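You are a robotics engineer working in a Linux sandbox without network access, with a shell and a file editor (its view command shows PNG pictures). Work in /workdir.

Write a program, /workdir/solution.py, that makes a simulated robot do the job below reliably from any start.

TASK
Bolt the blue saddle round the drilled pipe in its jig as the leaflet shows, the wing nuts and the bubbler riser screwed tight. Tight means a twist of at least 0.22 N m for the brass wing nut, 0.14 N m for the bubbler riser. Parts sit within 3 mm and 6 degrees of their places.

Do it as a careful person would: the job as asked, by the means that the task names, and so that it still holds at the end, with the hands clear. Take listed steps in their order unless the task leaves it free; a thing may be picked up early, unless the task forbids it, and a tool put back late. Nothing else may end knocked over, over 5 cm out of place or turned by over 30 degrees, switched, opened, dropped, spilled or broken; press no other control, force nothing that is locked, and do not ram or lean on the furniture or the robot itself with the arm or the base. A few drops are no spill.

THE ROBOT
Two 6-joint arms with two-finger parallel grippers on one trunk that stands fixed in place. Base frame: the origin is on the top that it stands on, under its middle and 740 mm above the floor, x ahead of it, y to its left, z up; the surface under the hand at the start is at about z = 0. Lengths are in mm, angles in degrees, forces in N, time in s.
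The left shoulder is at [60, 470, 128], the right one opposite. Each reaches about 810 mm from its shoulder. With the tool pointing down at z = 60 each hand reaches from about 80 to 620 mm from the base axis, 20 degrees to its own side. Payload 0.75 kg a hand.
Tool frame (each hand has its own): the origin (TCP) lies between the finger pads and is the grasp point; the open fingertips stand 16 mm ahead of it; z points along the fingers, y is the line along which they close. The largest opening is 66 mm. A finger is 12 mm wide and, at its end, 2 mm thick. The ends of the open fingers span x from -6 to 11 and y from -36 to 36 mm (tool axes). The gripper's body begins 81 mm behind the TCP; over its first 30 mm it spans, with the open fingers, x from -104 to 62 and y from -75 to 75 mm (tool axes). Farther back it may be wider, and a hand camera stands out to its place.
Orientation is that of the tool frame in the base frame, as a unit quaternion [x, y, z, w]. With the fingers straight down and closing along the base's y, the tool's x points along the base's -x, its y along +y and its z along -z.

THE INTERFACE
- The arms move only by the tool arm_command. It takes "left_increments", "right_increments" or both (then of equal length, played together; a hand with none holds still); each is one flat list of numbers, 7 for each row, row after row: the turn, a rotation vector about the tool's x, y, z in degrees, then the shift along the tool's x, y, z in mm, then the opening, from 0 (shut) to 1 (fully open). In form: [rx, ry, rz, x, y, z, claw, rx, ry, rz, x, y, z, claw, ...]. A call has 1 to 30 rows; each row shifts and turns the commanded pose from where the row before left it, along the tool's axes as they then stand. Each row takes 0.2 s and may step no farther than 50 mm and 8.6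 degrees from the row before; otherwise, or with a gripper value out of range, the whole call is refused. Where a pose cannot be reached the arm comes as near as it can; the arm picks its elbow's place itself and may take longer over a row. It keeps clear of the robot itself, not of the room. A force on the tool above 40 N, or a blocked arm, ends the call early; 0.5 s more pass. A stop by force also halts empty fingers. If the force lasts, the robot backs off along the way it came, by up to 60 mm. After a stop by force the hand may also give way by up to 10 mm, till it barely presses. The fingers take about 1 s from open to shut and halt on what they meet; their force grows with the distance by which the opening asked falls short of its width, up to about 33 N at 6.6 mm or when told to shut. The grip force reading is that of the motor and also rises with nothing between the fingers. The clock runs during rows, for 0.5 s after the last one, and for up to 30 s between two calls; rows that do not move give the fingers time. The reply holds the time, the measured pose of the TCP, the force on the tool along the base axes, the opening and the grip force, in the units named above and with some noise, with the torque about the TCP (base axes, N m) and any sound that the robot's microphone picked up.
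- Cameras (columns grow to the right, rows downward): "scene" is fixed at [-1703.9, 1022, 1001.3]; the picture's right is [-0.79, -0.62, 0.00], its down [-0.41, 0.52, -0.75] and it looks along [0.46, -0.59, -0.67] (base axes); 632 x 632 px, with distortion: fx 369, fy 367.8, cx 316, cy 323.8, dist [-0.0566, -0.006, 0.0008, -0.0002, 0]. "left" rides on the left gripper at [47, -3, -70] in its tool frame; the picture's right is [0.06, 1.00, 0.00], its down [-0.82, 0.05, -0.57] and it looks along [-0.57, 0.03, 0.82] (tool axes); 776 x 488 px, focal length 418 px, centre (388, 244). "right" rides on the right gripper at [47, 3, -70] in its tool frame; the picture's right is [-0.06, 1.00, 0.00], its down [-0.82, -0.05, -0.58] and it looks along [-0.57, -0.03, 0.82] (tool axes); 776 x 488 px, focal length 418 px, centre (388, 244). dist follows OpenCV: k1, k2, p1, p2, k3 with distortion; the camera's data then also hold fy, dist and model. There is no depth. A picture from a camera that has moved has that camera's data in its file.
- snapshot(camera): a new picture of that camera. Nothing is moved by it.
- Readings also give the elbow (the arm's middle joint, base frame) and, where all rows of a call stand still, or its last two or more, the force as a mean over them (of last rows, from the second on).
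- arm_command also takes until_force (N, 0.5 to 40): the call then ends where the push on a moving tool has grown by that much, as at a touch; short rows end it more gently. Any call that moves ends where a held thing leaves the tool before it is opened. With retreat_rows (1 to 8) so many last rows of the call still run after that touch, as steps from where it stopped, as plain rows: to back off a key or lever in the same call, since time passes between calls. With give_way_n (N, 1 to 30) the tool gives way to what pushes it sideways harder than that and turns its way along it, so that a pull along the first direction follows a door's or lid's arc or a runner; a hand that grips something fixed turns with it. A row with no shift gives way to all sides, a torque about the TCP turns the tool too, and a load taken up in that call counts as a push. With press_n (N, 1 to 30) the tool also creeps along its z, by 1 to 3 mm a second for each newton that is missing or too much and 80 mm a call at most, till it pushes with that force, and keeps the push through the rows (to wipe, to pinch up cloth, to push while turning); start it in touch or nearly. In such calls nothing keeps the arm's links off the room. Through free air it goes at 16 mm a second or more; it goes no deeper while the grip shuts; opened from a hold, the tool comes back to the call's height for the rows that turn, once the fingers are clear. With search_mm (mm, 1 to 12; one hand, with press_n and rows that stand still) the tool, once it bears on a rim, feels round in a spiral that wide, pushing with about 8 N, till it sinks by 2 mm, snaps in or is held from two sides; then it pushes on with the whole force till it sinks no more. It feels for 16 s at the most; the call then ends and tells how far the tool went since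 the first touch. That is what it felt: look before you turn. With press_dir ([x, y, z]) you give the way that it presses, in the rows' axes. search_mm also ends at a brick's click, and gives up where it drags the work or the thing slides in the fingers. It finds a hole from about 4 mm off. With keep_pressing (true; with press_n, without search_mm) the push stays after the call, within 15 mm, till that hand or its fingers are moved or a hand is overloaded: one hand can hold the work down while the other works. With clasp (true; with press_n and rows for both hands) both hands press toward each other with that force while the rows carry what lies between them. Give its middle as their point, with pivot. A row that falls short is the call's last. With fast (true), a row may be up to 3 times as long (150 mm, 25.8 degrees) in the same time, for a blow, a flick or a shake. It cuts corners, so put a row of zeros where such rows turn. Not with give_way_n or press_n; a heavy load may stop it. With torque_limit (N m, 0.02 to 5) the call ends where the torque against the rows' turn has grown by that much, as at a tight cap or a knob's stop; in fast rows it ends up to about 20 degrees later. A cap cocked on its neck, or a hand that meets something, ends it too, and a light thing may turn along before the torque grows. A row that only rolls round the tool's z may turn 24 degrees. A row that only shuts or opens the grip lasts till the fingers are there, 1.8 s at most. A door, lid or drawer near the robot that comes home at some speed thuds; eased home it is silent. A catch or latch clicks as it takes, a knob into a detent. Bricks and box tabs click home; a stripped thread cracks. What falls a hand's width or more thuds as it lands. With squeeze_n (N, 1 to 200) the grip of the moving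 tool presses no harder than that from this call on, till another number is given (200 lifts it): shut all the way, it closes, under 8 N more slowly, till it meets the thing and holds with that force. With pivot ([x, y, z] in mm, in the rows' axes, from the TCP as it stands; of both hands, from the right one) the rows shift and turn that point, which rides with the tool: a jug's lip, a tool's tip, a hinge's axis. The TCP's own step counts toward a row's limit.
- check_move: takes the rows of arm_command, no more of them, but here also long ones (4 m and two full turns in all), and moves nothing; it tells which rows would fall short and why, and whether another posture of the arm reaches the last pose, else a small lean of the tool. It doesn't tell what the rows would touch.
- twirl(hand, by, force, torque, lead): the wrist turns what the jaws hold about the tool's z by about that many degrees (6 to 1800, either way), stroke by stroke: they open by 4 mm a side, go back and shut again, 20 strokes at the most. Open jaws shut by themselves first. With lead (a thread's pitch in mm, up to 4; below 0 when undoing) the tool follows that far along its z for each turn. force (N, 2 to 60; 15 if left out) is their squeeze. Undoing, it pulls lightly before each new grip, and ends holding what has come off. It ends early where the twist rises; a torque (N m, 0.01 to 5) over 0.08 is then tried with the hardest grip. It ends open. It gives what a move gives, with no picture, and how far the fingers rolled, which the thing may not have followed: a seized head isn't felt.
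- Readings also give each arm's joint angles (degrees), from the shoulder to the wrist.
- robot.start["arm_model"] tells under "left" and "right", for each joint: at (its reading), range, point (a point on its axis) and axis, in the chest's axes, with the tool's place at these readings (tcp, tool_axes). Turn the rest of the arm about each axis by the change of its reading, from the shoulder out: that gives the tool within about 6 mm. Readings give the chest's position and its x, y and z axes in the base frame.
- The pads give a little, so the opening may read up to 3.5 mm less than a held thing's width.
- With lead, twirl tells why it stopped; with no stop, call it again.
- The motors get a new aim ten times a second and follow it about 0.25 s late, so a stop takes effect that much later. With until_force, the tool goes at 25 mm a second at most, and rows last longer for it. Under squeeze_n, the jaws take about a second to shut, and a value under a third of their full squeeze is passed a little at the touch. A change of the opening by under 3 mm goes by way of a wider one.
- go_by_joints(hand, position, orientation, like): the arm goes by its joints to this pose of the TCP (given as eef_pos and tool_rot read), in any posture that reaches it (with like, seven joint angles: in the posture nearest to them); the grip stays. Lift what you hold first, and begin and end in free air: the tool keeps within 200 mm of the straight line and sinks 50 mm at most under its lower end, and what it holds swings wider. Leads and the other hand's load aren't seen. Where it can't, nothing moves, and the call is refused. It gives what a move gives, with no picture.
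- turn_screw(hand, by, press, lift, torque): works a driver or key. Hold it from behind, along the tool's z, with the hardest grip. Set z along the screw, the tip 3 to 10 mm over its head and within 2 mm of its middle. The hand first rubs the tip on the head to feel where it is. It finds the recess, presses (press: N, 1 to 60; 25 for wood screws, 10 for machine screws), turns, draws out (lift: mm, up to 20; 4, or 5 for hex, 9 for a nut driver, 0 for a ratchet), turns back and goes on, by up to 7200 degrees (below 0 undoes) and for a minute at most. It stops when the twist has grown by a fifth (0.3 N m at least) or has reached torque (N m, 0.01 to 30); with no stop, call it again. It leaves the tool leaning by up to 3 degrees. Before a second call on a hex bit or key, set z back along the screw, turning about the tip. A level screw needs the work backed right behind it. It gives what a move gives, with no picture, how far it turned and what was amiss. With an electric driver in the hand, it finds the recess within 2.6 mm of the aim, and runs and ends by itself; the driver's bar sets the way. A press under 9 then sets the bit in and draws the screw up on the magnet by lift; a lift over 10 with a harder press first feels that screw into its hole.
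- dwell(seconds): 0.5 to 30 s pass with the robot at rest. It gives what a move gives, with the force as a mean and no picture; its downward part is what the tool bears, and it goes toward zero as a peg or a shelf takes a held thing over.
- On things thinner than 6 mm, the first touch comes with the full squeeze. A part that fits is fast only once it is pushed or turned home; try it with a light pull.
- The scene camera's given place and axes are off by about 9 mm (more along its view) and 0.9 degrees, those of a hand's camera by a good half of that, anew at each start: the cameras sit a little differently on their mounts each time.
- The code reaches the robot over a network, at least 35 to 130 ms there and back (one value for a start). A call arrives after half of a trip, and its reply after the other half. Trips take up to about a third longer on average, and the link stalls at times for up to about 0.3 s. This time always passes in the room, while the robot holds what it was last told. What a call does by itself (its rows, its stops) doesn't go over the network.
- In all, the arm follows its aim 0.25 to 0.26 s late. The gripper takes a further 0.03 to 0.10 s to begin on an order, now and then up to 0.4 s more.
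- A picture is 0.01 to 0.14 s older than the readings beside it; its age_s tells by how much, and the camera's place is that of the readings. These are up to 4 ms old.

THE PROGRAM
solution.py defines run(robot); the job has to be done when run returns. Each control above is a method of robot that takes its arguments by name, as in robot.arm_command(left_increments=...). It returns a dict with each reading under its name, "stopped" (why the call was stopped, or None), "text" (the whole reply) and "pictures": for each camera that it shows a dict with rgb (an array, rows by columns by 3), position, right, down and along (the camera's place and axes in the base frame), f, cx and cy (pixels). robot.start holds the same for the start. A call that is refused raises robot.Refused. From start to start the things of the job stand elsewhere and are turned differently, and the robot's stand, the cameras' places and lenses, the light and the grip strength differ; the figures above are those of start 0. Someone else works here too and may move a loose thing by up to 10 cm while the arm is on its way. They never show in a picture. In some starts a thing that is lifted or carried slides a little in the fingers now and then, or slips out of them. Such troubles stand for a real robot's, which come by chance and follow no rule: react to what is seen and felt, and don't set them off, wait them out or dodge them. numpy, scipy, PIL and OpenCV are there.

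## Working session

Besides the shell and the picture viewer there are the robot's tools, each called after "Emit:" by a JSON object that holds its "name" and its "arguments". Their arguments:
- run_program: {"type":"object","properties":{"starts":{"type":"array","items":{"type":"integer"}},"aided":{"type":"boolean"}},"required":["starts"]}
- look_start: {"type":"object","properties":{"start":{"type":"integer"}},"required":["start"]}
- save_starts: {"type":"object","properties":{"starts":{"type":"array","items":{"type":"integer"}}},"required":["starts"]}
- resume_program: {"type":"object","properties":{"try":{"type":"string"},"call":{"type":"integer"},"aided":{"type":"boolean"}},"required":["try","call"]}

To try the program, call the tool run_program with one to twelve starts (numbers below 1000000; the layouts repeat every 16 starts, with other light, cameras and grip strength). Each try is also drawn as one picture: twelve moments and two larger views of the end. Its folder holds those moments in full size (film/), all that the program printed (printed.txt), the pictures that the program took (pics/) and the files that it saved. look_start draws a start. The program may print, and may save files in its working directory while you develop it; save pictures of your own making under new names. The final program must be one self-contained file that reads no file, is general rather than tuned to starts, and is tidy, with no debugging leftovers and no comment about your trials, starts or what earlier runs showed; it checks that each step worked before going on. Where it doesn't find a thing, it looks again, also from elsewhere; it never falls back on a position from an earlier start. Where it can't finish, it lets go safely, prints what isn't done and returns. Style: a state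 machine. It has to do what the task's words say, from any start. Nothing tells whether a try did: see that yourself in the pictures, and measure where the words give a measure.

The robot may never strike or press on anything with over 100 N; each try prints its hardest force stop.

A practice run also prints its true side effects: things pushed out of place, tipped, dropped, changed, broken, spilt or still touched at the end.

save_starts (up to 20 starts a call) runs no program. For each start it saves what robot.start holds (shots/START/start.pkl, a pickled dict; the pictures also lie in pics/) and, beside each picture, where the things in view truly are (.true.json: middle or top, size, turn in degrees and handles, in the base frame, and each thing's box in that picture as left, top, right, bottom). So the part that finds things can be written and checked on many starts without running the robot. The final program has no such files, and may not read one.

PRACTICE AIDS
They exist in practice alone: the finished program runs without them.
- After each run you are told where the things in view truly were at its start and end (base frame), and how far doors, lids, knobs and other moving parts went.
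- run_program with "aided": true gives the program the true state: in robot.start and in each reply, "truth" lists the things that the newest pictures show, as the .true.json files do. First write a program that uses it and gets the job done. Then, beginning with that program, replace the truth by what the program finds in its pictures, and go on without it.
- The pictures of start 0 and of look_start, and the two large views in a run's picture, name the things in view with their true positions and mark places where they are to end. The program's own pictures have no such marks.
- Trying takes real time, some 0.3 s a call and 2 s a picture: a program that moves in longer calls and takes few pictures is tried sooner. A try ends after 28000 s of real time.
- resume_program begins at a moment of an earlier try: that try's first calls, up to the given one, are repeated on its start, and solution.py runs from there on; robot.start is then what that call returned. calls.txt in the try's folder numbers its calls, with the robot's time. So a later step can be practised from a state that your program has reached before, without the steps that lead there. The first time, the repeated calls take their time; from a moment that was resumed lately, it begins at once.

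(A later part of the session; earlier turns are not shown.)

```bash
cd /workdir; cat src/f_models.py src/g_calib.py src/h_kinds.py
```

```text
# ---------------------------------------------------------------- the things of the job

POST_X, POST_TOP, BOARD_TOP = 40.0, 40.0, 16.0
FLANGE, FLANGE_GAP, PIPE_RADIUS, PRINT_ANGLE = 4.6, 2.5, 16.7, 50.0


def jig_solids():
    """x runs from post to post, y along the pipe."""
    solids = [block(-62.2, 62.2, -125.15, 125.15, 0, BOARD_TOP, lines={0: 0.15})]
    for a in (-1, 1):
        post = [circle(13, BOARD_TOP), circle(13, POST_TOP), hexagon(14.4, POST_TOP), hexagon(14.4, POST_TOP - 5)]
        solids += [Solid(post, trust=0.15, lines={0: 0, 1: 2, 2: 1, 3: 0}).moved(pose(x=a * POST_X)),
                   block(-29.85, 29.85, a * 101.4, a * 115.9, BOARD_TOP, 50.3, trust=0.5, lines={0: 0}),
                   block(-29.85, 29.85, a * 80.1, a * 101.4, BOARD_TOP, 28.8, trust=0.3, lines={0: 0})]
        for b in (-1, 1):
            solids += [block(b * 17.8, b * 29.85, a * 80.1, a * 101.4, 28.8, 44.1, trust=0.3, lines={0: 0}),
                       spot(3.4, 12, 2).moved(pose(b * 53.5, a * 116.8, BOARD_TOP + 0.3))]
    return solids


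def arch():
    """Half a saddle, about the pipe's axis (x)."""
    inner, outer, top = 16.9, 21.4, FLANGE_GAP + FLANGE
    a, b = (np.linspace(s, np.pi - s, 13) for s in (np.arcsin(top / outer), np.arcsin(FLANGE_GAP / inner)))
    bend = np.c_[-outer * np.cos(a), outer * np.sin(a), -inner * np.cos(b), inner * np.sin(b)]
    return strap(24, [(-53, top, -53, FLANGE_GAP), *bend, (53, top, 53, FLANGE_GAP)])


def bolt_holes(z):
    return [spot(4.75, trust=1.5).moved(pose(y=side * POST_X, z=z)) for side in (-1, 1)]


def pipe_solids():
    mouth = circle(6.2, 0, 24)
    mouth[:, 2] = np.sqrt(PIPE_RADIUS ** 2 - mouth[:, 1] ** 2)
    tube = lathe([(13.3, -100), (PIPE_RADIUS, -100), (PIPE_RADIUS, 100), (13.3, 100)], 48, lines={0: 0.5, 3: 0.5})
    return [tube.moved(pose(ry=90)), Solid([mouth, mouth + [0, 0, 0.02]], trust=0, lines={1: 3})]


def nut_solids():
    wing = [(7.6, 4.2), (11.2, 6.5), (15.4, 12), (17.25, 19.1), (15.1, 22.6), (9.8, 22.1), (8.8, 20.4), (6.25, 12.7)]
    wing = Solid([[(x, y, z) for x, z in wing] for y in (1.5, -1.5)])
    return [lathe([(8.15, 0), (6.65, 12.7), (4.25, 12.7), (4.25, 1)], 24, lines={0: 0.3, 3: 0}), wing, wing.moved(pose(rz=180))]


def rack_solids():
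    """The board with a ridge under each washer and a holder at its other end."""
    ridges = [block(-22, 22, y - 4, y + 4, 8, 16, trust=0.3, lines={0: 0}) for y in RIDGES]
    holder = lathe([(12, 8), (12, 16), (6.35, 16), (6.35, 8)], 24, trust=0.5, lines={0: 0, 3: 0})
    return [block(-26, 26, -85, 85, 0, 8, lines={0: 0.2}), *ridges, holder.moved(pose(y=55))]


def cradle_solids():
    """The pipe rest: two V-blocks on a bar."""
    cheek = Solid([[(x, 19.5, 4), (x, 28, 12.5), (x, 19.5, 21), (x, 11, 12.5)] for x in (-10, 10)])
    solids = [block(-55, 55, -7, 7, 0, 8, lines={0: 0.3})]
    for x in (-65, 65):
        solids += [block(x - 10, x + 10, -28, 28, 0, 8, trust=0.5), cheek.moved(pose(x)), cheek.moved(pose(x, rz=180))]
    return solids


RIDGES = (0.0, -55.0)
TURRET = Mesh([lathe([(108, 0), (108, 20), (76, 20), (76, 75), (58, 75), (58, 160)], 16)])
MAST = Mesh([lathe([(55, 0), (55, 60), (40, 60), (40, 560)], 16)])
CRADLE = Mesh(cradle_solids())
LEAFLET = Mesh([Solid([[(0, y, 0), (193, y, 0), (153, y, 265)] for y in (210, -210)], lines={0: 0.3, 1: 0.3})])
JIG = Mesh(jig_solids())
RACK = Mesh(rack_solids())
BOARDS = {JIG: BOARD_TOP, RACK: 8.0}
BOLT = Mesh([Solid([hexagon(13.05, 0, 6), hexagon(13.05, 5.3, 6)], lines={0: 0.2}),
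             lathe([(4, 5.3), (4, 29.3), (3, 31.2)], 24, lines={0: 0.3, 2: 1.5})])
LOWER = Mesh([arch().moved(pose(z=22.2, ry=180)), block(-24, 24, -11.75, 11.75, 0, 4, trust=0.2), *bolt_holes(19.7)])
PIPE = Mesh(pipe_solids())
GROMMET = Mesh([lathe([(5.5, 0), (5.5, 8.5), (11, 8.5), (11, 10.8), (7, 10.8), (7, 20.3), (6.2, 21.2), (3.3, 21.2), (3.3, 12)],
                      24, lines={0: 0.2, 3: 0.4, 4: 0.2, 6: 0.3, 7: 2, 8: 0})])
OUTLET = Mesh([arch().moved(pose(z=-FLANGE_GAP)), *bolt_holes(FLANGE),
               lathe([(14.55, 12), (14.55, 43.4), (14, 44), (11.9, 44), (10.9, 43), (10.9, 22)], lines={0: 0, 5: 0})])
WASHER = Mesh([lathe([(10, 0), (10, 1.8), (4.5, 1.8), (4.5, 0)], 32, lines={0: 0.1, 3: 0})])
NUT = Mesh(nut_solids())
RISER = Mesh([lathe([(10.3, 0), (10.5, 14), (10.5, 62.7)], lines={0: 0.3, 1: 0, 2: 0}),
              lathe([(13.5, 62.7), (12.4, 79.8)], trust=0.3),
              lathe([(11, 84.7), (11, 86.5), (4, 88)], lines={0: 0.3, 2: 0})])
# ---------------------------------------------------------------- calibration at the jig

def viewpoint(target, distance, yaw, pitch=0.0, roll=0.0, off_axis=18.0):
    """The tool pose that shows the target in the free part of the picture, ahead of the fingers."""
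    axes = pose(rz=yaw) @ pose(ry=-pitch) @ pose(rx=roll) @ DOWN
    sight = np.array([-np.sin(np.radians(off_axis)), 0, np.cos(np.radians(off_axis))])
    return frame(np.asarray(target) - axes[:3, :3] @ (distance * sight + CAMERA_MOUNT[:3, 3]), axes)


def radial(azimuth, radius, height, pitch=0.0, spin=0.0):
    """A tool pose in polar terms about the shoulder; the fingers point outward by pitch."""
    return pose(*SHOULDER[:2], rz=azimuth) @ pose(radius, 0, height, ry=-pitch) @ pose(rz=spin) @ DOWN


class Calibration:
    """What the readings miss, from pictures of the jig and of the fingers.

    x holds five joint offsets, the camera's seat (6), the height and lean of the arm's base (3) and the jig's place (3).
    """

    SIGMAS = np.r_[1.5, 1.5, [3] * 3, [6] * 3, [0.35] * 3, 1.5, 0.4, 0.4, 15, 15, 5]
    READING_NOISE = np.diag(np.r_[[0.15] * 3, [0.06] * 3] ** 2)

    def __init__(self, arm):
        self.arm = arm
        self.x, self.mean, self.information = np.zeros(17), np.zeros(17), precision(self.SIGMAS)
        self.covariance = np.linalg.inv(self.information)
        self.sightings = []

    @property
    def jig(self):
        return pose(*self.x[14:16], rz=self.x[16])

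    @staticmethod
    def chain(x):
        """Joint offsets, camera seat and base."""
        base = pose(*SHOULDER + [0, 0, x[11]], *x[12:14]) @ pose(*-SHOULDER)
        return np.r_[0, x[:5]], CAMERA_MOUNT @ pose(*x[5:11]), base

    def jig_in_camera(self, x, q_read):
        offsets, mount, base = self.chain(x)
        return inv(base @ forward(q_read + offsets) @ mount) @ pose(*x[14:16], rz=x[16])

    def see_fingers(self, pictures):
        """The fingertips show where the camera sits on the hand."""
        meshes = [Mesh(finger_solids(p.opening)[:2]) for p in pictures]
        for picture in pictures:
            picture.set_blind(np.broadcast_to(np.arange(picture.height)[:, None] > 330, picture.blind.shape))
        shifts, nominal = grid(*[np.arange(-18, 18.1, 1)] * 3), inv(CAMERA_MOUNT)
        merit = sum(Outline(p, m, nominal, spacing=8).sweep(nominal, -shifts, 4) for p, m in zip(pictures, meshes))
        fit = Fit(lambda x: [(p, m, inv(CAMERA_MOUNT @ pose(*x)), True) for p, m in zip(pictures, meshes)],
                  np.r_[shifts[merit.argmax()], 0, 0, 0], np.zeros(6), 10 * self.information[5:11, 5:11])
        if max(fit.support.values(), default=0) > 0.45:
            jacobian = slopes(lambda x: apply(inv(CAMERA_MOUNT @ pose(*x)), [4, 0, 10]), fit.x)[1]
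            known = jacobian.T @ precision(0.2, 0.2, 0.35) @ jacobian
            self.information[5:11, 5:11] += known
            self.mean[5:11] = np.linalg.solve(self.information[5:11, 5:11], known @ fit.x)
            self.solve()
        for picture in pictures:
            self.arm.register(picture)
        return fit

    def spot_jig(self, picture, near):
        """Look for the jig round a point of the table. Tells whether it was found."""
        outline = Outline(picture, JIG, picture.view @ pose(*near), spacing=10, whole=True)
        shifts = grid(np.arange(-140, 141, 5), np.arange(-200, 201, 5), [0]) @ picture.camera[:3, :3]
        poses = [picture.view @ pose(*near, rz=yaw) for yaw in range(-44, 45, 4)]
        found = picture.camera @ outline.search(poses, shifts, 4)[0]
        self.x[14:] = self.mean[14:] = *found[:2, 3], yaw_of(found)
        self.information[14:, 14:] = precision(60, 60, 15)
        return self.see_jig(picture, spotted=True)

    def see_jig(self, picture, hiders=(), spotted=False):
        """Take in a picture of the jig; hiders are (mesh, pose in the camera frame). Tells whether it was of use."""
        expected = self.jig_in_camera(self.x, picture.q_read)
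        jacobian = slopes(lambda x: gap(self.jig_in_camera(x, picture.q_read), expected), self.x)[1]
        doubt = jacobian @ self.covariance @ jacobian.T + self.READING_NOISE
        outline = Outline(picture, JIG, expected, hiders, spacing=8)
        self.support = 0
        if len(outline.points) < 40:
            return False
        start, blur = np.zeros(6), np.sqrt(doubt[0, 0] + doubt[1, 1]) * picture.f / abs(expected[2, 3])
        if blur > 2.5 and not spotted:
            span, twist = min(3 * blur, 60) * expected[2, 3] / picture.f, min(3 * np.sqrt(doubt[5, 5]), 9)
            poses = [nudged(expected, [0, 0, 0, 0, 0, a]) for a in np.linspace(-twist, twist, 9)]
            start = gap(outline.search(poses, grid(*[np.linspace(-span, span, 31)] * 2, [0]), 4)[0], expected)
        fit = Fit(lambda x: [(picture, JIG, nudged(expected, x), True)] + [(picture, *h, False) for h in hiders],
                  start, np.zeros(6), np.linalg.inv(doubt), (5, 4, 3, 2, 1.5, 1, 1) if blur > 2.5 else (2.5, 1.5, 1, 1))
        self.support = fit.support.get(0, 0)
        if self.support < 0.5 or fit.x @ np.linalg.solve(doubt, fit.x) > 100:
            return False
        unpulled = fit.x + np.linalg.solve(fit.information + 1e-6 * np.eye(6), np.linalg.solve(doubt, fit.x))
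        known = np.linalg.inv(np.linalg.inv(0.15 * fit.information + 1e-6 * np.eye(6)) + self.READING_NOISE)
        self.sightings.append((picture.q_read, nudged(expected, unpulled), known))
        self.solve()
        self.arm.register(picture)
        return True

    def solve(self):
        for _ in range(2):
            information, pull = self.information.copy(), self.information @ (self.mean - self.x)
            for q_read, seen, known in self.sightings:
                miss, jacobian = slopes(lambda x: gap(self.jig_in_camera(x, q_read), seen), self.x)
                known = known / max(1.0, miss @ known @ miss / 20) if len(self.sightings) > 8 else known
                information += jacobian.T @ known @ jacobian
                pull -= jacobian.T @ known @ miss
            self.covariance = np.linalg.inv(information)
            self.x = self.x + self.covariance @ pull
        self.arm.offsets, self.arm.mount, self.arm.base = self.chain(self.x)
# ---------------------------------------------------------------- kinds of things

PALE, STEEL, BLACK, WOOD = (0.0, 0.0, 0.085), (0.04, -0.06, 0.1), (-0.04, -0.02, 0.08), (0.15, -0.3, 0.12)
BRASS, ORANGE, GREEN, BLUE = (0.1, -0.58, 0.2), (0.65, -0.42, 0.24), (-0.52, -0.45, 0.19), (-0.4, 0.48, 0.25)
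UP = np.array([0.0, 0.0, 1.0])


class Grip:
    """The pads close on a handle of a part; the fingertips reach past its middle by depth.

    tool is the hand's pose in the part's frame as it comes, and hold the part's pose in the hand's frame afterwards:
    a part that is taken askew comes square between the pads.
    """

    def __init__(self, handle, depth, yaw=0, tilt=0, roll=0, skew=0):
        self.handle, self.point, self.width, self.angles = handle, handle.point, handle.width, (yaw, tilt, roll, skew)
        self.cost = handle.cost + 1.5 * handle.depths.index(depth) + abs(skew) / 5
        self.straight = np.hypot(tilt, roll) < 35 and not handle.cost
        self.pad = np.array([PAD_X, 0, FINGERTIP - depth])
        self.opening = min(self.width + (12 if handle.cost < 4 else 8), FULL_OPENING)
        outer, inner = pose(*self.point, rz=yaw) @ pose(rx=roll), pose(ry=tilt) @ DOWN @ pose(*-self.pad)
        self.tool, self.hold = outer @ pose(rx=skew) @ inner, inv(outer @ inner)


class Handle:
    """A place where a part can be gripped. With no yaws it is round."""

    def __init__(self, point, width, depths, yaws=None, rolls=(0,), tilts=range(-48, 49, 12), skews=(0,), cost=0.0):
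        self.point, self.width, self.depths = np.array(point, float), width, depths
        self.yaws, self.rolls, self.tilts, self.skews, self.cost = yaws, rolls, tilts, skews, cost

    def grips(self, place, topples):
        """The grips from above, with the part at a place."""
        upright, level = lean_of(place) < 10, np.degrees(np.arctan2(place[2, 1], place[2, 0]))
        yaws = self.yaws or np.arange(0, 360, 15) + (0 if upright else level)
        tilts = range(-180, 180, 6) if topples and not upright else self.tilts
        angles = grid(yaws, tilts, self.rolls, self.skews)
        turns = Rotation.from_euler("ZXY", np.c_[angles[:, 0], angles[:, 2] + angles[:, 3], angles[:, 1]], degrees=True)
        return [Grip(self, depth, *row) for row in angles[turns.apply(UP) @ place[2, :3] > 0.5] for depth in self.depths]


class Kind:
    """How to know a thing: its shape, its hues by height, the turn after which it looks the same,
    the radius of the blob that it makes, and the heights at which it may stand."""

    def __init__(self, name, mesh, hues, period, radius, heights=(0.0,), handles=(), topples=True):
        self.name, self.mesh, self.hues, self.period, self.radius = name, mesh, hues, period, radius
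        self.heights, self.handles, self.topples = heights, handles, topples
        self.middle = (mesh.points.min(0) + mesh.points.max(0)) / 2
        self.size = norm(mesh.points - self.middle).max()

    def yaws(self, period):
        count = max(int(np.ceil(np.radians(period) * self.size / 5)), 1)
        return np.arange(count) * period / count

    def twins(self, place):
        """The poses in which it looks the same."""
        return [place @ pose(rz=yaw) for yaw in range(0, 360, self.period or 15)]

    def alike(self, a, b):
        """Whether it looks much the same in two poses, apart from their x and y."""
        spin = wrap(yaw_of(inv(a) @ b), self.period or 1)
        return angle_between(a[:3, 2], b[:3, 2]) < 15 and abs(spin) < 15 and abs(a[2, 3] - b[2, 3]) < 6

    @cached_property
    def faces(self):
        """The normals of its hull, each divided by that face's distance from the centre of weight."""
        planes = ConvexHull(self.mesh.points - self.mesh.cloud.mean(0)).equations
        return planes[:, :3] / -planes[:, 3:]

    def settled(self, ups):
        """For each direction of it that points up as it is let go on the table, the one that does in the end."""
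        for _ in range(12):
            ups = -unit(self.faces[(ups @ self.faces.T).argmin(1)])
        return ups

    def grounded(self, attitude):
        """Its pose on the table, with its middle over the origin."""
        return frame([*-attitude[:2, :3] @ self.middle, -(self.mesh.points @ attitude[2, :3]).min()], attitude)

    @cached_property
    def upright(self):
        """Its poses when it stands as it should."""
        return [pose(z=z, rz=yaw) for z in self.heights for yaw in self.yaws(self.period)]

    @cached_property
    def fallen(self):
        """Its poses when it lies in some other way."""
        rests, twins = [UP], np.array(self.twins(np.eye(4)))[:, :3, :3]
        for up in self.settled(unit(grid(*[about(1, 0.25) + 0.01] * 3))) if self.topples else ():
            if angle_between((twins @ up)[:, None], np.array(rests)).min() > 14:
                rests.append(up)
        return [pose(rz=yaw) @ self.grounded(pose(0, 0, 0, *swing_to(up, UP)))
                for up in rests[1:] for yaw in self.yaws(360 if up[2] > -0.999 else self.period)]


ACROSS, ALONG = (-90, 90), (0, 180)
BOLTS = Kind("bolt", BOLT, {8: PALE}, 60, 7, handles=[
    Handle((0, 0, 24), 8, (7,)), Handle((0, 0, 20), 8, (3.5, 2, 0.5), cost=2),
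    Handle((0, 0, 12), 8, (3.5, 2), cost=5), Handle((0, 0, 2.6), 14, (4, 2), cost=6)])
LOWERS = Kind("lower saddle half", LOWER, {15: BLUE}, 180, 45, handles=[
    Handle((0, 0, 3.5), 48, (2,), ACROSS), Handle((0, 0, 0.5), 23.5, (2, 0), ALONG, cost=1),
    *(Handle((0, y, 17), 48, (6, 1), ACROSS, cost=4) for y in (-42, -21, 21, 42)),
    *(Handle((x, 0, 3.4), 6.8, (6,), ALONG, ACROSS, cost=1) for x in (-17, 17)),
    *(Handle((x, y, 17.4), 4.6, (6,), ALONG, ACROSS, cost=8) for x in (-17, 17) for y in (-32, 32))])
PIPES = Kind("pipe", PIPE, {25: PALE}, 180, 90, (PIPE_RADIUS, 25.0), topples=False, handles=[
    Handle((x, 0, 0), 2 * PIPE_RADIUS, (4.5,), ALONG, range(-180, 180, 12), cost=abs(x) / 3) for x in (0, -20, 20, -42, 42)])
GROMMETS = Kind("grommet", GROMMET, {13: ORANGE}, 0, 9, (0.0, 8.0), handles=[
    Handle((0, 0, 17.5), 14, (4.5, 2.5, 0.5)), Handle((0, 0, 3.5), 11, (2.5, 0.5), cost=3),
    Handle((0, 0, 9.6), 22, (4, 1.5), cost=7), Handle((0, 0, 10.6), 21.2, (2,), range(0, 360, 30), ACROSS, cost=9)])
OUTLETS = Kind("saddle outlet", OUTLET, {12: BLUE}, 180, 45, handles=[
    Handle((0, 0, 37), 29, (8,), ALONG), Handle((0, 0, 37), 29, (8, 4), cost=1),
    *(Handle((0, y, 4), 48, (6, 1), ACROSS, cost=6) for y in (-42, -21, 21, 42)),
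    *(Handle((x, y, 2.3), 4.6, (6,), ALONG, ACROSS, cost=8) for x in (-17, 17) for y in (-32, 32))])
WASHERS = Kind("washer", WASHER, {1: STEEL, 17: STEEL}, 0, 9, (0.0, 16.0), topples=False, handles=[
    Handle((0, 0, 0.9), 20, (5.5, 3.5, 2, 0.5, -0.7), tilts=(0, 12, 24, 36))])
NUTS = Kind("wing nut", NUT, {10: BRASS}, 180, 9, handles=[
    Handle((0, 0, 6), 14.5, (3, 0.5), ALONG, skews=(0, -12, 12, -24, 24)), Handle((0, 0, 19), 34.5, (4, 2, 0), ACROSS, cost=2),
    Handle((0, 0, 6.3), 12.7, (0.5, -2), ALONG, ACROSS, skews=(0, -15, 15), cost=9),
    Handle((0, 0, -0.5), 16.3, (3, 1), (-120, -90, -60, 60, 90, 120), cost=9),
    *(Handle((x, 0, 19), 8.5, (3, 1), ACROSS, cost=12) for x in (-13, 13))])
RISERS = Kind("bubbler riser", RISER, {15: BLACK, 78: GREEN}, 0, 12, handles=[
    Handle((0, 0, 72), 26.3, (8, 5)), *(Handle((0, 0, z), 21, (7, 4), cost=4) for z in (48, 20))])
RACKS = Kind("washer board", RACK, {8: WOOD}, 360, 70, topples=False)
CRADLES = Kind("pipe rest", CRADLE, {10: WOOD}, 180, 90, topples=False)


class Thing:
    """Something on the bench. A part that is fitted also has a seat: its pose in the jig's frame."""

    def __init__(self, mesh, place, kind=None, merit=1.0):
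        self.mesh, self.pose, self.kind, self.merit = mesh, place, kind, merit
        self.seat = None

    @property
    def middle(self):
        return apply(self.pose, self.kind.middle)

    def distance(self, points):
        """How far points lie outside its box."""
        planes = self.mesh.box.planes
        return (apply(inv(self.pose), points) @ planes[:, :3].T + planes[:, 3]).max(-1)

    def body(self, picture):
        return self.mesh, picture.view @ self.pose

    def grips(self):
        return [grip for handle in self.kind.handles for grip in handle.grips(self.pose, self.kind.topples)]


# ---------------------------------------------------------------- the leaflet's steps

class Step:
    """A part and its seat in the jig's frame.

    On its way down the part passes gates: heights over its seat at which it must be centred, on the seat or on the
    part of an earlier step. It is let go at the height release, and then has some play along and about its axes.
    A part with a thread has its pitch, the twist that makes it tight, and the handle by which it is turned.
    """

    def __init__(self, kind, seat, gates, release, play, pitch=0.0, twist=0.0, handle=None):
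        self.kind, self.seat, self.gates, self.release, self.play = kind, seat, gates, release, np.array(play)
        self.entry, self.base = gates[0]
        self.pitch, self.twist, self.handle = pitch, twist, handle
        self.part, self.tight, self.passes = None, False, 0

    @property
    def height(self):
        return self.part.seat[2, 3] - self.seat[2, 3]

    @property
    def done(self):
        return bool(self.part) and (self.tight or not self.twist)

    def mouth(self):
        """Where its part, as it truly sits, takes the next one: at its top, or at the grommet's flange."""
        return apply(self.part.seat, (9.6 if self.kind is GROMMETS else self.kind.mesh.points[:, 2].max()) * UP)[:2]

    def aim(self):
        """The seat, centred on the part that it is entered on."""
        return frame([*self.base.mouth(), self.seat[2, 3]], self.seat) if self.base else self.seat

    def sits_well(self):
        seat = self.part.seat
        centred = self.kind is not GROMMETS or norm(self.mouth() - self.base.mouth()) < 1.6
        return (centred and norm(seat[:2, 3] - self.aim()[:2, 3]) < 3.5 and self.height < max(self.release, 0) + 3
                and lean_of(seat) < 4 + 2 * self.play[3])


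def leaflet_steps():
    sides = (POST_X, -POST_X)
    bolts = [Step(BOLTS, pose(x, 0, POST_TOP - 5), [(5, None)], -2, (0.7, 0.7, 0.3, 1.5, 1.5, 10)) for x in sides]
    lower = Step(LOWERS, pose(z=25.5, rz=90), [(25.6, None)], -1, (1, 1, 1, 1.5, 1.5, 1.5))
    pipe = Step(PIPES, pose(z=47.6, rz=90), [(20, None)], 2, (1, 0.5, 0.7, 4, 0.5, 0.5))
    grommet = Step(GROMMETS, pose(z=55.8), [(8.5, pipe), (2.5, pipe)], 0.5, (1, 1, 1, 5, 5, 1))
    outlet = Step(OUTLETS, pose(z=49.3, rz=90), [(16.9, None), (7, grommet)], 0.7, (1, 1, 1, 3, 1, 1))
    washers = [Step(WASHERS, pose(x, 0, 54.4), [(11.8, bolt)], 4, (0.7, 0.7, 2, 5, 5, 1)) for x, bolt in zip(sides, bolts)]
    nuts = [Step(NUTS, pose(x, 0, 56.2), [(10, bolt)], 7, (0.7, 0.7, 1.5, 1.5, 1.5, 12), 1.25, 0.22,
                 Handle((0, 0, 10), 14.5, (3,))) for x, bolt in zip(sides, bolts)]
    riser = Step(RISERS, pose(z=82.6), [(10.8, outlet)], 6, (1, 1, 1.5, 1.5, 1.5, 1), 1.81, 0.14, RISERS.handles[0])
    return [*bolts, lower, pipe, grommet, outlet, *washers, *nuts, riser]
```

```bash
cd /workdir; cat src/i_find.py src/j_room.py
```

```text
# ---------------------------------------------------------------- finding things in pictures

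def hiders(picture, thing, others):
    """Those of the other things that may stand between the camera and this one."""
    eye, sight = picture.camera[:3, 3], thing.middle - picture.camera[:3, 3]
    line = eye + np.linspace(0, 1, 30)[:, None] * sight
    return [other.body(picture) for other in others if other.distance(line).min() < thing.kind.size]


def best_views(pictures, thing, others, count):
    """The pictures that show most of a thing."""
    points = apply(thing.pose, thing.mesh.cloud[::max(1, len(thing.mesh.cloud) // 40)])
    worth = []
    for picture in pictures:
        seen = apply(picture.view, points)
        shown = picture.shows(picture.project(seen)) & (seen[:, 2] > 20)
        shown[shown] = ~hidden(seen[shown], hiders(picture, thing, others))
        worth.append((shown.mean() > 0.4) * shown.mean() ** 2 / norm(seen.mean(0)))
    return [pictures[i] for i in np.argsort(worth)[::-1][:count] if worth[i] > 0]


def hue_share(pictures, thing, others=()):
    """The share of a thing's visible surface that has its hues."""
    shares = []
    for picture in pictures:
        mask = picture.silhouette([thing.body(picture)]) & ~picture.blind
        pixels = np.argwhere(cv2.erode(mask.astype(np.uint8), np.ones((3, 3))))[:, ::-1]
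        shares += [picture.likeness(thing.kind.hues.values(), pixels).mean()] if len(pixels) else []
    return float(np.mean(shares)) if shares else 0.0


def refine(pictures, thing, sigmas, others=(), reaches=(4, 2.5, 1.5, 1.0, 1.0), centre=None):
    """The thing fitted to the pictures. The sigmas tell how far it may be off along and about the axes of centre."""
    centre = pose(*thing.middle) if centre is None else centre
    screens = [(p, *body, False) for p in pictures for body in hiders(p, thing, others)]

    def placed(x):
        return centre @ pose(*x) @ inv(centre) @ thing.pose

    fit = Fit(lambda x: [(p, thing.mesh, p.view @ placed(x), True) for p in pictures] + screens,
              np.zeros(6), np.zeros(6), precision(sigmas), reaches, spacing=3.0 if thing.kind.size < 30 else 6.0)
    support = sum(fit.support[i] * fit.seen[i] for i in fit.seen) / (sum(fit.seen.values()) + 15)
    fitted = Thing(thing.mesh, placed(fit.x), thing.kind)
    fitted.support, fitted.share = support, hue_share(pictures, fitted)
    fitted.last = np.float64(fit.support.get(len(pictures) - 1, 0))
    fitted.merit = support * min(1.0, 0.3 + 1.5 * fitted.share)
    return fitted


def identify(pictures, kind, point, span, attitudes, others=()):
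    """The likeliest pose of a thing whose middle lies within span of a point of the table, or None."""
    views = best_views(pictures, Thing(kind.mesh, pose(*point) @ attitudes[0], kind), others, 3)
    if not views:
        return None
    scale = min(norm(apply(p.view, [*point, 10])) for p in views) / views[0].f
    spread = 4 if max(kind.size / 12, span / 8) > 2 * scale else 2
    shifts = grid(*[about(span, 0.8 * spread * scale)] * 2, [0])

    def slid(start):
        outlines = [Outline(p, kind.mesh, p.view @ start, spacing=max(3, kind.size / scale / 9)) for p in views]
        merit = sum(o.weights.sum() * o.sweep(o.picture.view @ start, shifts @ o.picture.camera[:3, :3], spread)
                    for o in outlines) / (sum(o.weights.sum() for o in outlines) + 5)
        return merit.max(), pose(*shifts[merit.argmax()]) @ start

    def best(starts, count):
        """Fit from the likeliest few that differ."""
        places = []
        for _, place in sorted(map(slid, starts), key=lambda entry: -entry[0]):
            if len(places) < count and not any(kind.alike(place, other) for other in places):
                places.append(place)
        leans = [0.5 if lean_of(place) < 1 else 5 for place in places]
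        return [refine(views, Thing(kind.mesh, place, kind), (5, 5, 1.5, lean, lean, 10), others)
                for place, lean in zip(places, leans)]

    def merit(thing):
        return thing.merit * (1.05 if lean_of(thing.pose) < 3 else 1)

    fallen = kind.topples and len(attitudes) > len(kind.upright)
    thing = max(best([pose(*point) @ attitude for attitude in attitudes], 5 if fallen else 2), key=merit)
    if fallen and 0.35 < thing.merit < 0.75:
        spot = pose(*point, apply(thing.pose, kind.mesh.points)[:, 2].min())
        tips = [pose(rx=rx, ry=ry) for angle in (12, 26) for rx, ry, _ in circle(angle, 0, 8)]
        thing = max(thing, *best([spot @ kind.grounded(tip @ thing.pose) for tip in tips], 2), key=merit)
    return thing


def turned_to_hole(pictures, pipe):
    """The pipe's pose, rolled so that its hole is where the pictures show it, or else at the side that they don't show."""
    axes = pose(*pipe.pose[:3, 3], rz=np.degrees(np.arctan2(pipe.pose[1, 0], pipe.pose[0, 0])))
    rolls, disc = about(180, 2), np.r_[circle(2, PIPE_RADIUS, 4), circle(4.2, PIPE_RADIUS - 0.5, 8)]
    places = [axes @ pose(x, rx=roll) for x, roll in grid(about(6, 2), rolls)]
    spots = np.array([apply(place, disc) for place in places])
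    total, views = np.zeros(len(places)), np.zeros(len(places))
    for picture in pictures:
        pixels = [picture.project(apply(picture.view, spots + x * axes[:3, 0])) for x in (0, -15, 15)]
        hole, left, right = (picture.look_up(picture.smooth[..., 1], p).mean(1) + 10 for p in pixels)
        facing = (unit(picture.camera[:3, 3] - spots[:, 0]) * [place[:3, 2] for place in places]).sum(1)
        weight = np.all([picture.shows(p).all(1) for p in pixels], 0) * np.maximum(facing - 0.25, 0)
        total, views = total + weight * (1 - hole / np.minimum(left, right)), views + weight
    darkness = total / (views + 0.1)
    best = darkness.argmax() if darkness.max() > 0.25 else (views - 1e-3 * np.array([lean_of(p) for p in places])).argmin()
    print('  hole', darkness.max().round(2), six(inv(axes) @ places[best]))  #dbg
    return places[best]


def roll_by_print(picture, axes):
    """How far the pipe is rolled about the x of some level axes, told by the red print along it; None if none shows."""
    angles, ends = about(80, 1), np.r_[-80:-46:0.5, 46:80:0.5]
    normals = np.c_[0 * angles, -np.sin(np.radians(angles)), np.cos(np.radians(angles))] @ axes[:3, :3].T
    spots = axes[:3, 3] + PIPE_RADIUS * normals[:, None] + ends[:, None] * axes[:3, 0]
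    pixels = picture.project(apply(picture.view, spots))
    shown = picture.shows(pixels) & ((unit(picture.camera[:3, 3] - spots) * normals[:, None]).sum(-1) > 0.2)
    chroma = picture.look_up(picture.chroma, pixels).astype(float)
    shown &= chroma[..., 0] > chroma[..., 1] - 0.1
    if shown.sum() < 500:
        return None
    ink = shown * np.clip(chroma.sum(-1) - np.median(chroma[shown].sum(-1)) - 0.04, 0, 0.3)
    ink = ink.sum(1) / (shown.sum(1) + 10)
    near = np.abs(angles - angles[np.convolve(ink, np.ones(19), "same").argmax()]) < 14
    print('  ink', ink[near].mean().round(3), ink[~near].mean().round(3), shown[near].sum(1).min())  #dbg
    if ink[near].mean() < 0.008 + 3 * ink[~near].mean() or shown[near].sum(1).min() < 30:
        return None
    middle = np.average(angles[near], weights=ink[near])
    return middle - np.sign(middle) * PRINT_ANGLE


def blobs(pictures, kind, known, area, count):
    """Points of the table, within area (x0, x1, y0, y1), round which the pictures show a kind's hues."""
    step = max(2.0, kind.radius / 10)
    xs, ys = np.arange(*area[:2], step), np.arange(*area[2:], step)
    points = grid(xs, ys)
    sums = np.zeros((len(kind.hues), 2, len(points)))
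    for picture in pictures:
        taken = picture.silhouette([thing.body(picture) for thing in known], 3)
        for (total, views), (height, hue) in zip(sums, kind.hues.items()):
            seen = apply(picture.view, np.c_[points, np.full(len(points), height)])
            pixels = picture.project(seen)
            shown = np.flatnonzero(picture.shows(pixels) & (seen[:, 2] > 20) & ~picture.look_up(taken, pixels))
            weight = (300 / norm(seen[shown])) ** 2
            total[shown] += weight * picture.likeness([hue], pixels[shown])
            views[shown] += weight

    def share(layer, radius):
        total, views = (cv2.GaussianBlur(a.reshape(len(xs), -1), (0, 0), radius / 2 / step).ravel() for a in layer)
        return total / (views + 0.25)

    merit = np.max([share(layer, kind.radius) - share(layer, 3 * kind.radius) for layer in sums], 0)
    for thing in known:
        if thing.mesh is LEAFLET:
            merit[thing.distance(np.c_[points, np.ones(len(points))]) < 14] = 0
    found = []
    while len(found) < count and merit.max() > 0.02:
        found.append(points[merit.argmax()])
        merit[norm(points - found[-1]) < min(1.8 * kind.radius, 60)] = 0
    return found


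def square(point, span):
    return point[0] - span, point[0] + span, point[1] - span, point[1] + span


def search(pictures, kind, known, area, count=1, fallen=False, least=0.45):
    """Up to count things of a kind in an area, the likeliest first."""
    boards = [thing for thing in known if thing.mesh in BOARDS and (fallen or thing.mesh is RACK and kind.size < 20)]
    known = [thing for thing in known if thing not in boards]
    ridges = [apply(board.pose, (0, y, 0))[:2] for board in boards if board.mesh is RACK and kind is WASHERS for y in RIDGES]
    points = [point for point in ridges if area[0] < point[0] < area[1] and area[2] < point[1] < area[3]
              and all(thing.distance([*point, 17]) > 5 for thing in known)]
    points += blobs(pictures, kind, known, area, 14 if not fallen else 10 if kind.size < 30 else 4)
    span = 9 if kind.size < 50 else 0.45 * kind.size
    found = []
    for point in points:
        attitudes = kind.upright
        if fallen:
            floor = max([BOARDS[board.mesh] for board in boards if board.distance([*point, 1]) < 0], default=0)
            attitudes = attitudes + [pose(z=floor) @ attitude for attitude in kind.fallen + (attitudes if floor else [])]
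        found = sorted(filter(None, [*found, identify(pictures, kind, point, span, attitudes, known)]), key=lambda t: -t.merit)
        found = [t for i, t in enumerate(found) if all(norm(t.middle - u.middle) > kind.size for u in found[:i])][:count]
        if len(found) == count and found[-1].merit > 0.7:
            break
    found = [thing for thing in found if thing.merit > least]
    for pipe in found if kind is PIPES else ():
        pipe.pose = turned_to_hole(pictures, pipe)
    return found


def mat_hue(pictures):
    """The hue of the bench's mat, which fills most of the pictures."""
    chroma = np.concatenate([picture.chroma[~picture.blind][::50] for picture in pictures], dtype=float)
    counts, xs, ys = np.histogram2d(*chroma.T, bins=about(0.8, 0.02))
    i, k = np.unravel_index(cv2.GaussianBlur(counts, (0, 0), 1.5).argmax(), counts.shape)
    return xs[i] + 0.01, ys[k] + 0.01, 0.07


def mat_share(pictures, points):
    """For each row of points, the share of the mat in what the pictures show there."""
    hue, total, views = mat_hue(pictures), 0, 1
    for picture in pictures:
        seen = apply(picture.view, points)
        pixels = picture.project(seen)
        shown = picture.shows(pixels) & (seen[..., 2] > 20)
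        total, views = total + (shown * picture.likeness([hue], pixels)).sum(-1), views + shown.sum(-1)
    return total / views


def spot_leaflet(pictures, near):
    """A leaflet that stands at the edge of the bench."""
    shifts, best = grid(about(130, 3), about(260, 8), [0]), (0, pose(*near))
    face = grid([5], about(200, 40), [0, 40, 80]) @ [[1, 0, 0], [0, 1, 0], [0.58, 0, 1]]
    covered = np.exp(-8 * mat_share(pictures, face + [*near, 0] + shifts[:, None]))
    for yaw in about(7.5, 1.5):
        start = pose(*near, rz=yaw)
        merit = covered * sum(Outline(p, LEAFLET, p.view @ start, spacing=25, whole=True).sweep(
            p.view @ start, shifts @ p.camera[:3, :3], 4) for p in pictures)
        best = max(best, (merit.max(), pose(*shifts[merit.argmax()]) @ start), key=lambda entry: entry[0])
    return Thing(LEAFLET, best[1], merit=best[0])


def free_spot(pictures, things):
    """A patch of bare mat, in easy reach, on which a part can be set down."""
    spots = np.array([radial(azimuth, radius, 0)[:3, 3] for azimuth, radius in grid(range(-25, 90, 4), range(240, 480, 20))])
    room = np.min([thing.distance(spots + 4 * UP) for thing in things], 0)
    bare = mat_share(pictures, spots[:, None] + np.concatenate([circle(radius, 0, 12) for radius in (20, 45, 70)]))
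    return spots[(np.minimum(room, 130) + 200 * bare - np.abs(norm(spots[:, :2] - SHOULDER[:2]) - 350) / 5).argmax()]
# ---------------------------------------------------------------- keeping clear of things

CRUISE, HOVER, TOUCH = 100.0, 50.0, 1.5


class Space:
    """The room that some things and the table leave free. The table may be touched."""

    def __init__(self, things):
        self.points = np.concatenate([apply(thing.pose, thing.mesh.cloud) for thing in things]).astype(np.float32).T.copy()

    def gaps(self, tool, solids):
        """For each solid that rides with the tool, its distance from the nearest thing or the table, 20 at most."""
        view, out = inv(tool).astype(np.float32), []
        points = view[:3, :3] @ self.points + view[:3, 3:]
        points = points.compress((np.abs(points[:2]) < 150).all(0), 1)
        for solid in solids:
            near = points.compress(((points > solid.bounds[0] - 20) & (points < solid.bounds[1] + 20)).all(0), 1)
            out.append(min((solid.planes[:, :3] @ near + solid.planes[:, 3:]).max(0).min(initial=20),
                           (solid.rings @ tool[2, :3]).min() + tool[2, 3] + TOUCH))
        return np.array(out)

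    def crowding(self, tool, opening):
        """A cost that grows as the hand nears things. The blades of the fingers may come closest."""
        gaps = self.gaps(tool, hand_solids(opening))
        blades, rest = gaps[:2].min(), gaps[2:].min()
        if blades < 0.3 or rest < 5:
            return np.inf
        return (max(4 - blades, 0) / 2) ** 2 + (max(18 - rest, 0) / 6) ** 2


def raised(arm, tool, height):
    """The pose lifted by height, and drawn in as far as the arm's reach then demands."""
    inward = unit(SHOULDER[:2] - tool[:2, 3])
    for drawn in np.arange(0, 200, 10) if height > 0 else ():
        lifted = pose(*drawn * inward, height) @ tool
        if arm.strain(lifted) < 4:
            return lifted
    return tool


def route(arm, space, goal, solids):
    """The lowest way to a pose that passes well clear of all things."""
    start = arm.tool
    corners = np.concatenate([solid.rings.reshape(-1, 3) for solid in solids])
    floor = CRUISE if norm(goal[:2, 3] - start[:2, 3]) > 60 else 0
    best = (-np.inf, None)
    for level in np.arange(floor, 290, 20):
        ends = [raised(arm, t, level - apply(t, corners)[:, 2].min()) for t in (start, goal)]
        across = arm.arc(*ends, 42, 7.5)
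        least = min(space.gaps(t, solids).min() for t in [ends[0], *across])
        if least > best[0]:
            best = least, arm.path(start, ends[0], 30, 7.5) + across + across[-1:] + arm.path(ends[1], goal, 25, 7.5)
        if least > 18:
            break
    if best[0] < 3:
        raise Trouble("there is no free way")
    return best[1]


def helix(arm, axis, hold, wrists, heights):
    """Tool poses that keep a held part on an upright axis, for some angles of the wrist and heights of the part."""
    zero = arm.joints(axis @ inv(hold))[5]
    return [axis @ pose(z=z, rz=zero - wrist) @ inv(hold) for wrist, z in np.broadcast(wrists, heights)]


# ---------------------------------------------------------------- choosing grips

def awkwardness(arm, tool, back):
    """How badly a pose suits the arm, and the pose from which it is approached."""
    lean = lean_of(tool @ DOWN)
    return arm.strain(tool) + 0.5 * arm.strain(back) + (lean / 22) ** 2 if lean < 65 else np.inf


def choose_grip(arm, space, thing, grips, leaving):
    """The grip, if any, that best suits the place where a thing is and the cost of leaving it elsewhere."""
    itself = Space([thing])

    def reach(grip):
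        tool = thing.pose @ grip.tool
        return grip.cost + awkwardness(arm, tool, tool @ pose(z=-HOVER))

    def room(grip):
        tool = thing.pose @ grip.tool
        return np.inf if itself.gaps(tool, hand_solids(grip.width + 3)).min() < 0.2 else space.crowding(tool, grip.opening)

    def way(grip):
        return sum(space.crowding(thing.pose @ grip.tool @ pose(z=-back), grip.opening) for back in (20, HOVER))

    def key(grip):
        yaw, tilt, roll, _ = grip.angles
        return grip.handle, grip.pad[2], yaw % (thing.kind.period or 15), tilt, roll

    alike = {key(grip): grip for grip in grips}
    leave = cache(lambda k: leaving(alike[k]))
    grip, cost = cheapest(grips, reach, room, way, lambda grip: leave(key(grip)))
    print('  grip', thing.kind.name, round(cost, 1), grip and (grip.point, grip.pad, grip.angles))  #dbg
    return grip


def choose_goal(arm, space, goals, grip, hold, penalty=lambda goal: 0):
    """Of some poses for a held part, the one at which the hand best lets go, and its cost."""
    return cheapest(goals, penalty, lambda goal: awkwardness(arm, goal @ inv(hold), pose(z=HOVER) @ goal @ inv(hold)),
                    lambda goal: space.crowding(pose(z=0.5) @ goal @ inv(hold), grip.width + 6))


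LEANS = np.array([pose(rx=roll) @ pose(ry=tilt) @ DOWN for roll, tilt in grid(about(48, 12), about(60, 6))])


def choose_rest(arm, space, kind, spot, grip, hold):
    """The pose at which to let go of a part on the table so that it settles most nearly upright, and its cost."""
    attitudes = LEANS @ hold
    ups = attitudes[:, 2, :3]
    rests = kind.settled(ups)
    falls = angle_between(ups, rests)
    costs = angle_between(rests, UP) / 3 + (falls / 10) ** 2 + (angle_between(LEANS[:, :3, 2], -UP) / 22) ** 2
    corners = apply(inv(hold), np.concatenate([solid.rings.reshape(-1, 3) for solid in hand_solids(grip.width + 6)[2:]]))
    clear = (ups @ corners.T).min(1) > (ups @ kind.mesh.points.T).min(1) + 4
    sure = angle_between(kind.settled(unit(ups + 0.4 * (ups - rests))), rests) < 10
    penalties, goals = {}, []
    for i in sorted(np.flatnonzero(clear & sure), key=lambda i: costs[i])[:3]:
        place = kind.grounded(attitudes[i] @ pose(0, 0, 0, *unit(swing_to(rests[i], ups[i])) * min(falls[i], 3)))
        for yaw in range(0, 360, 45):
            goals.append(pose(*spot, rz=yaw) @ place)
            penalties[id(goals[-1])] = costs[i]
    return choose_goal(arm, space, goals, grip, hold, lambda goal: penalties[id(goal)])
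```

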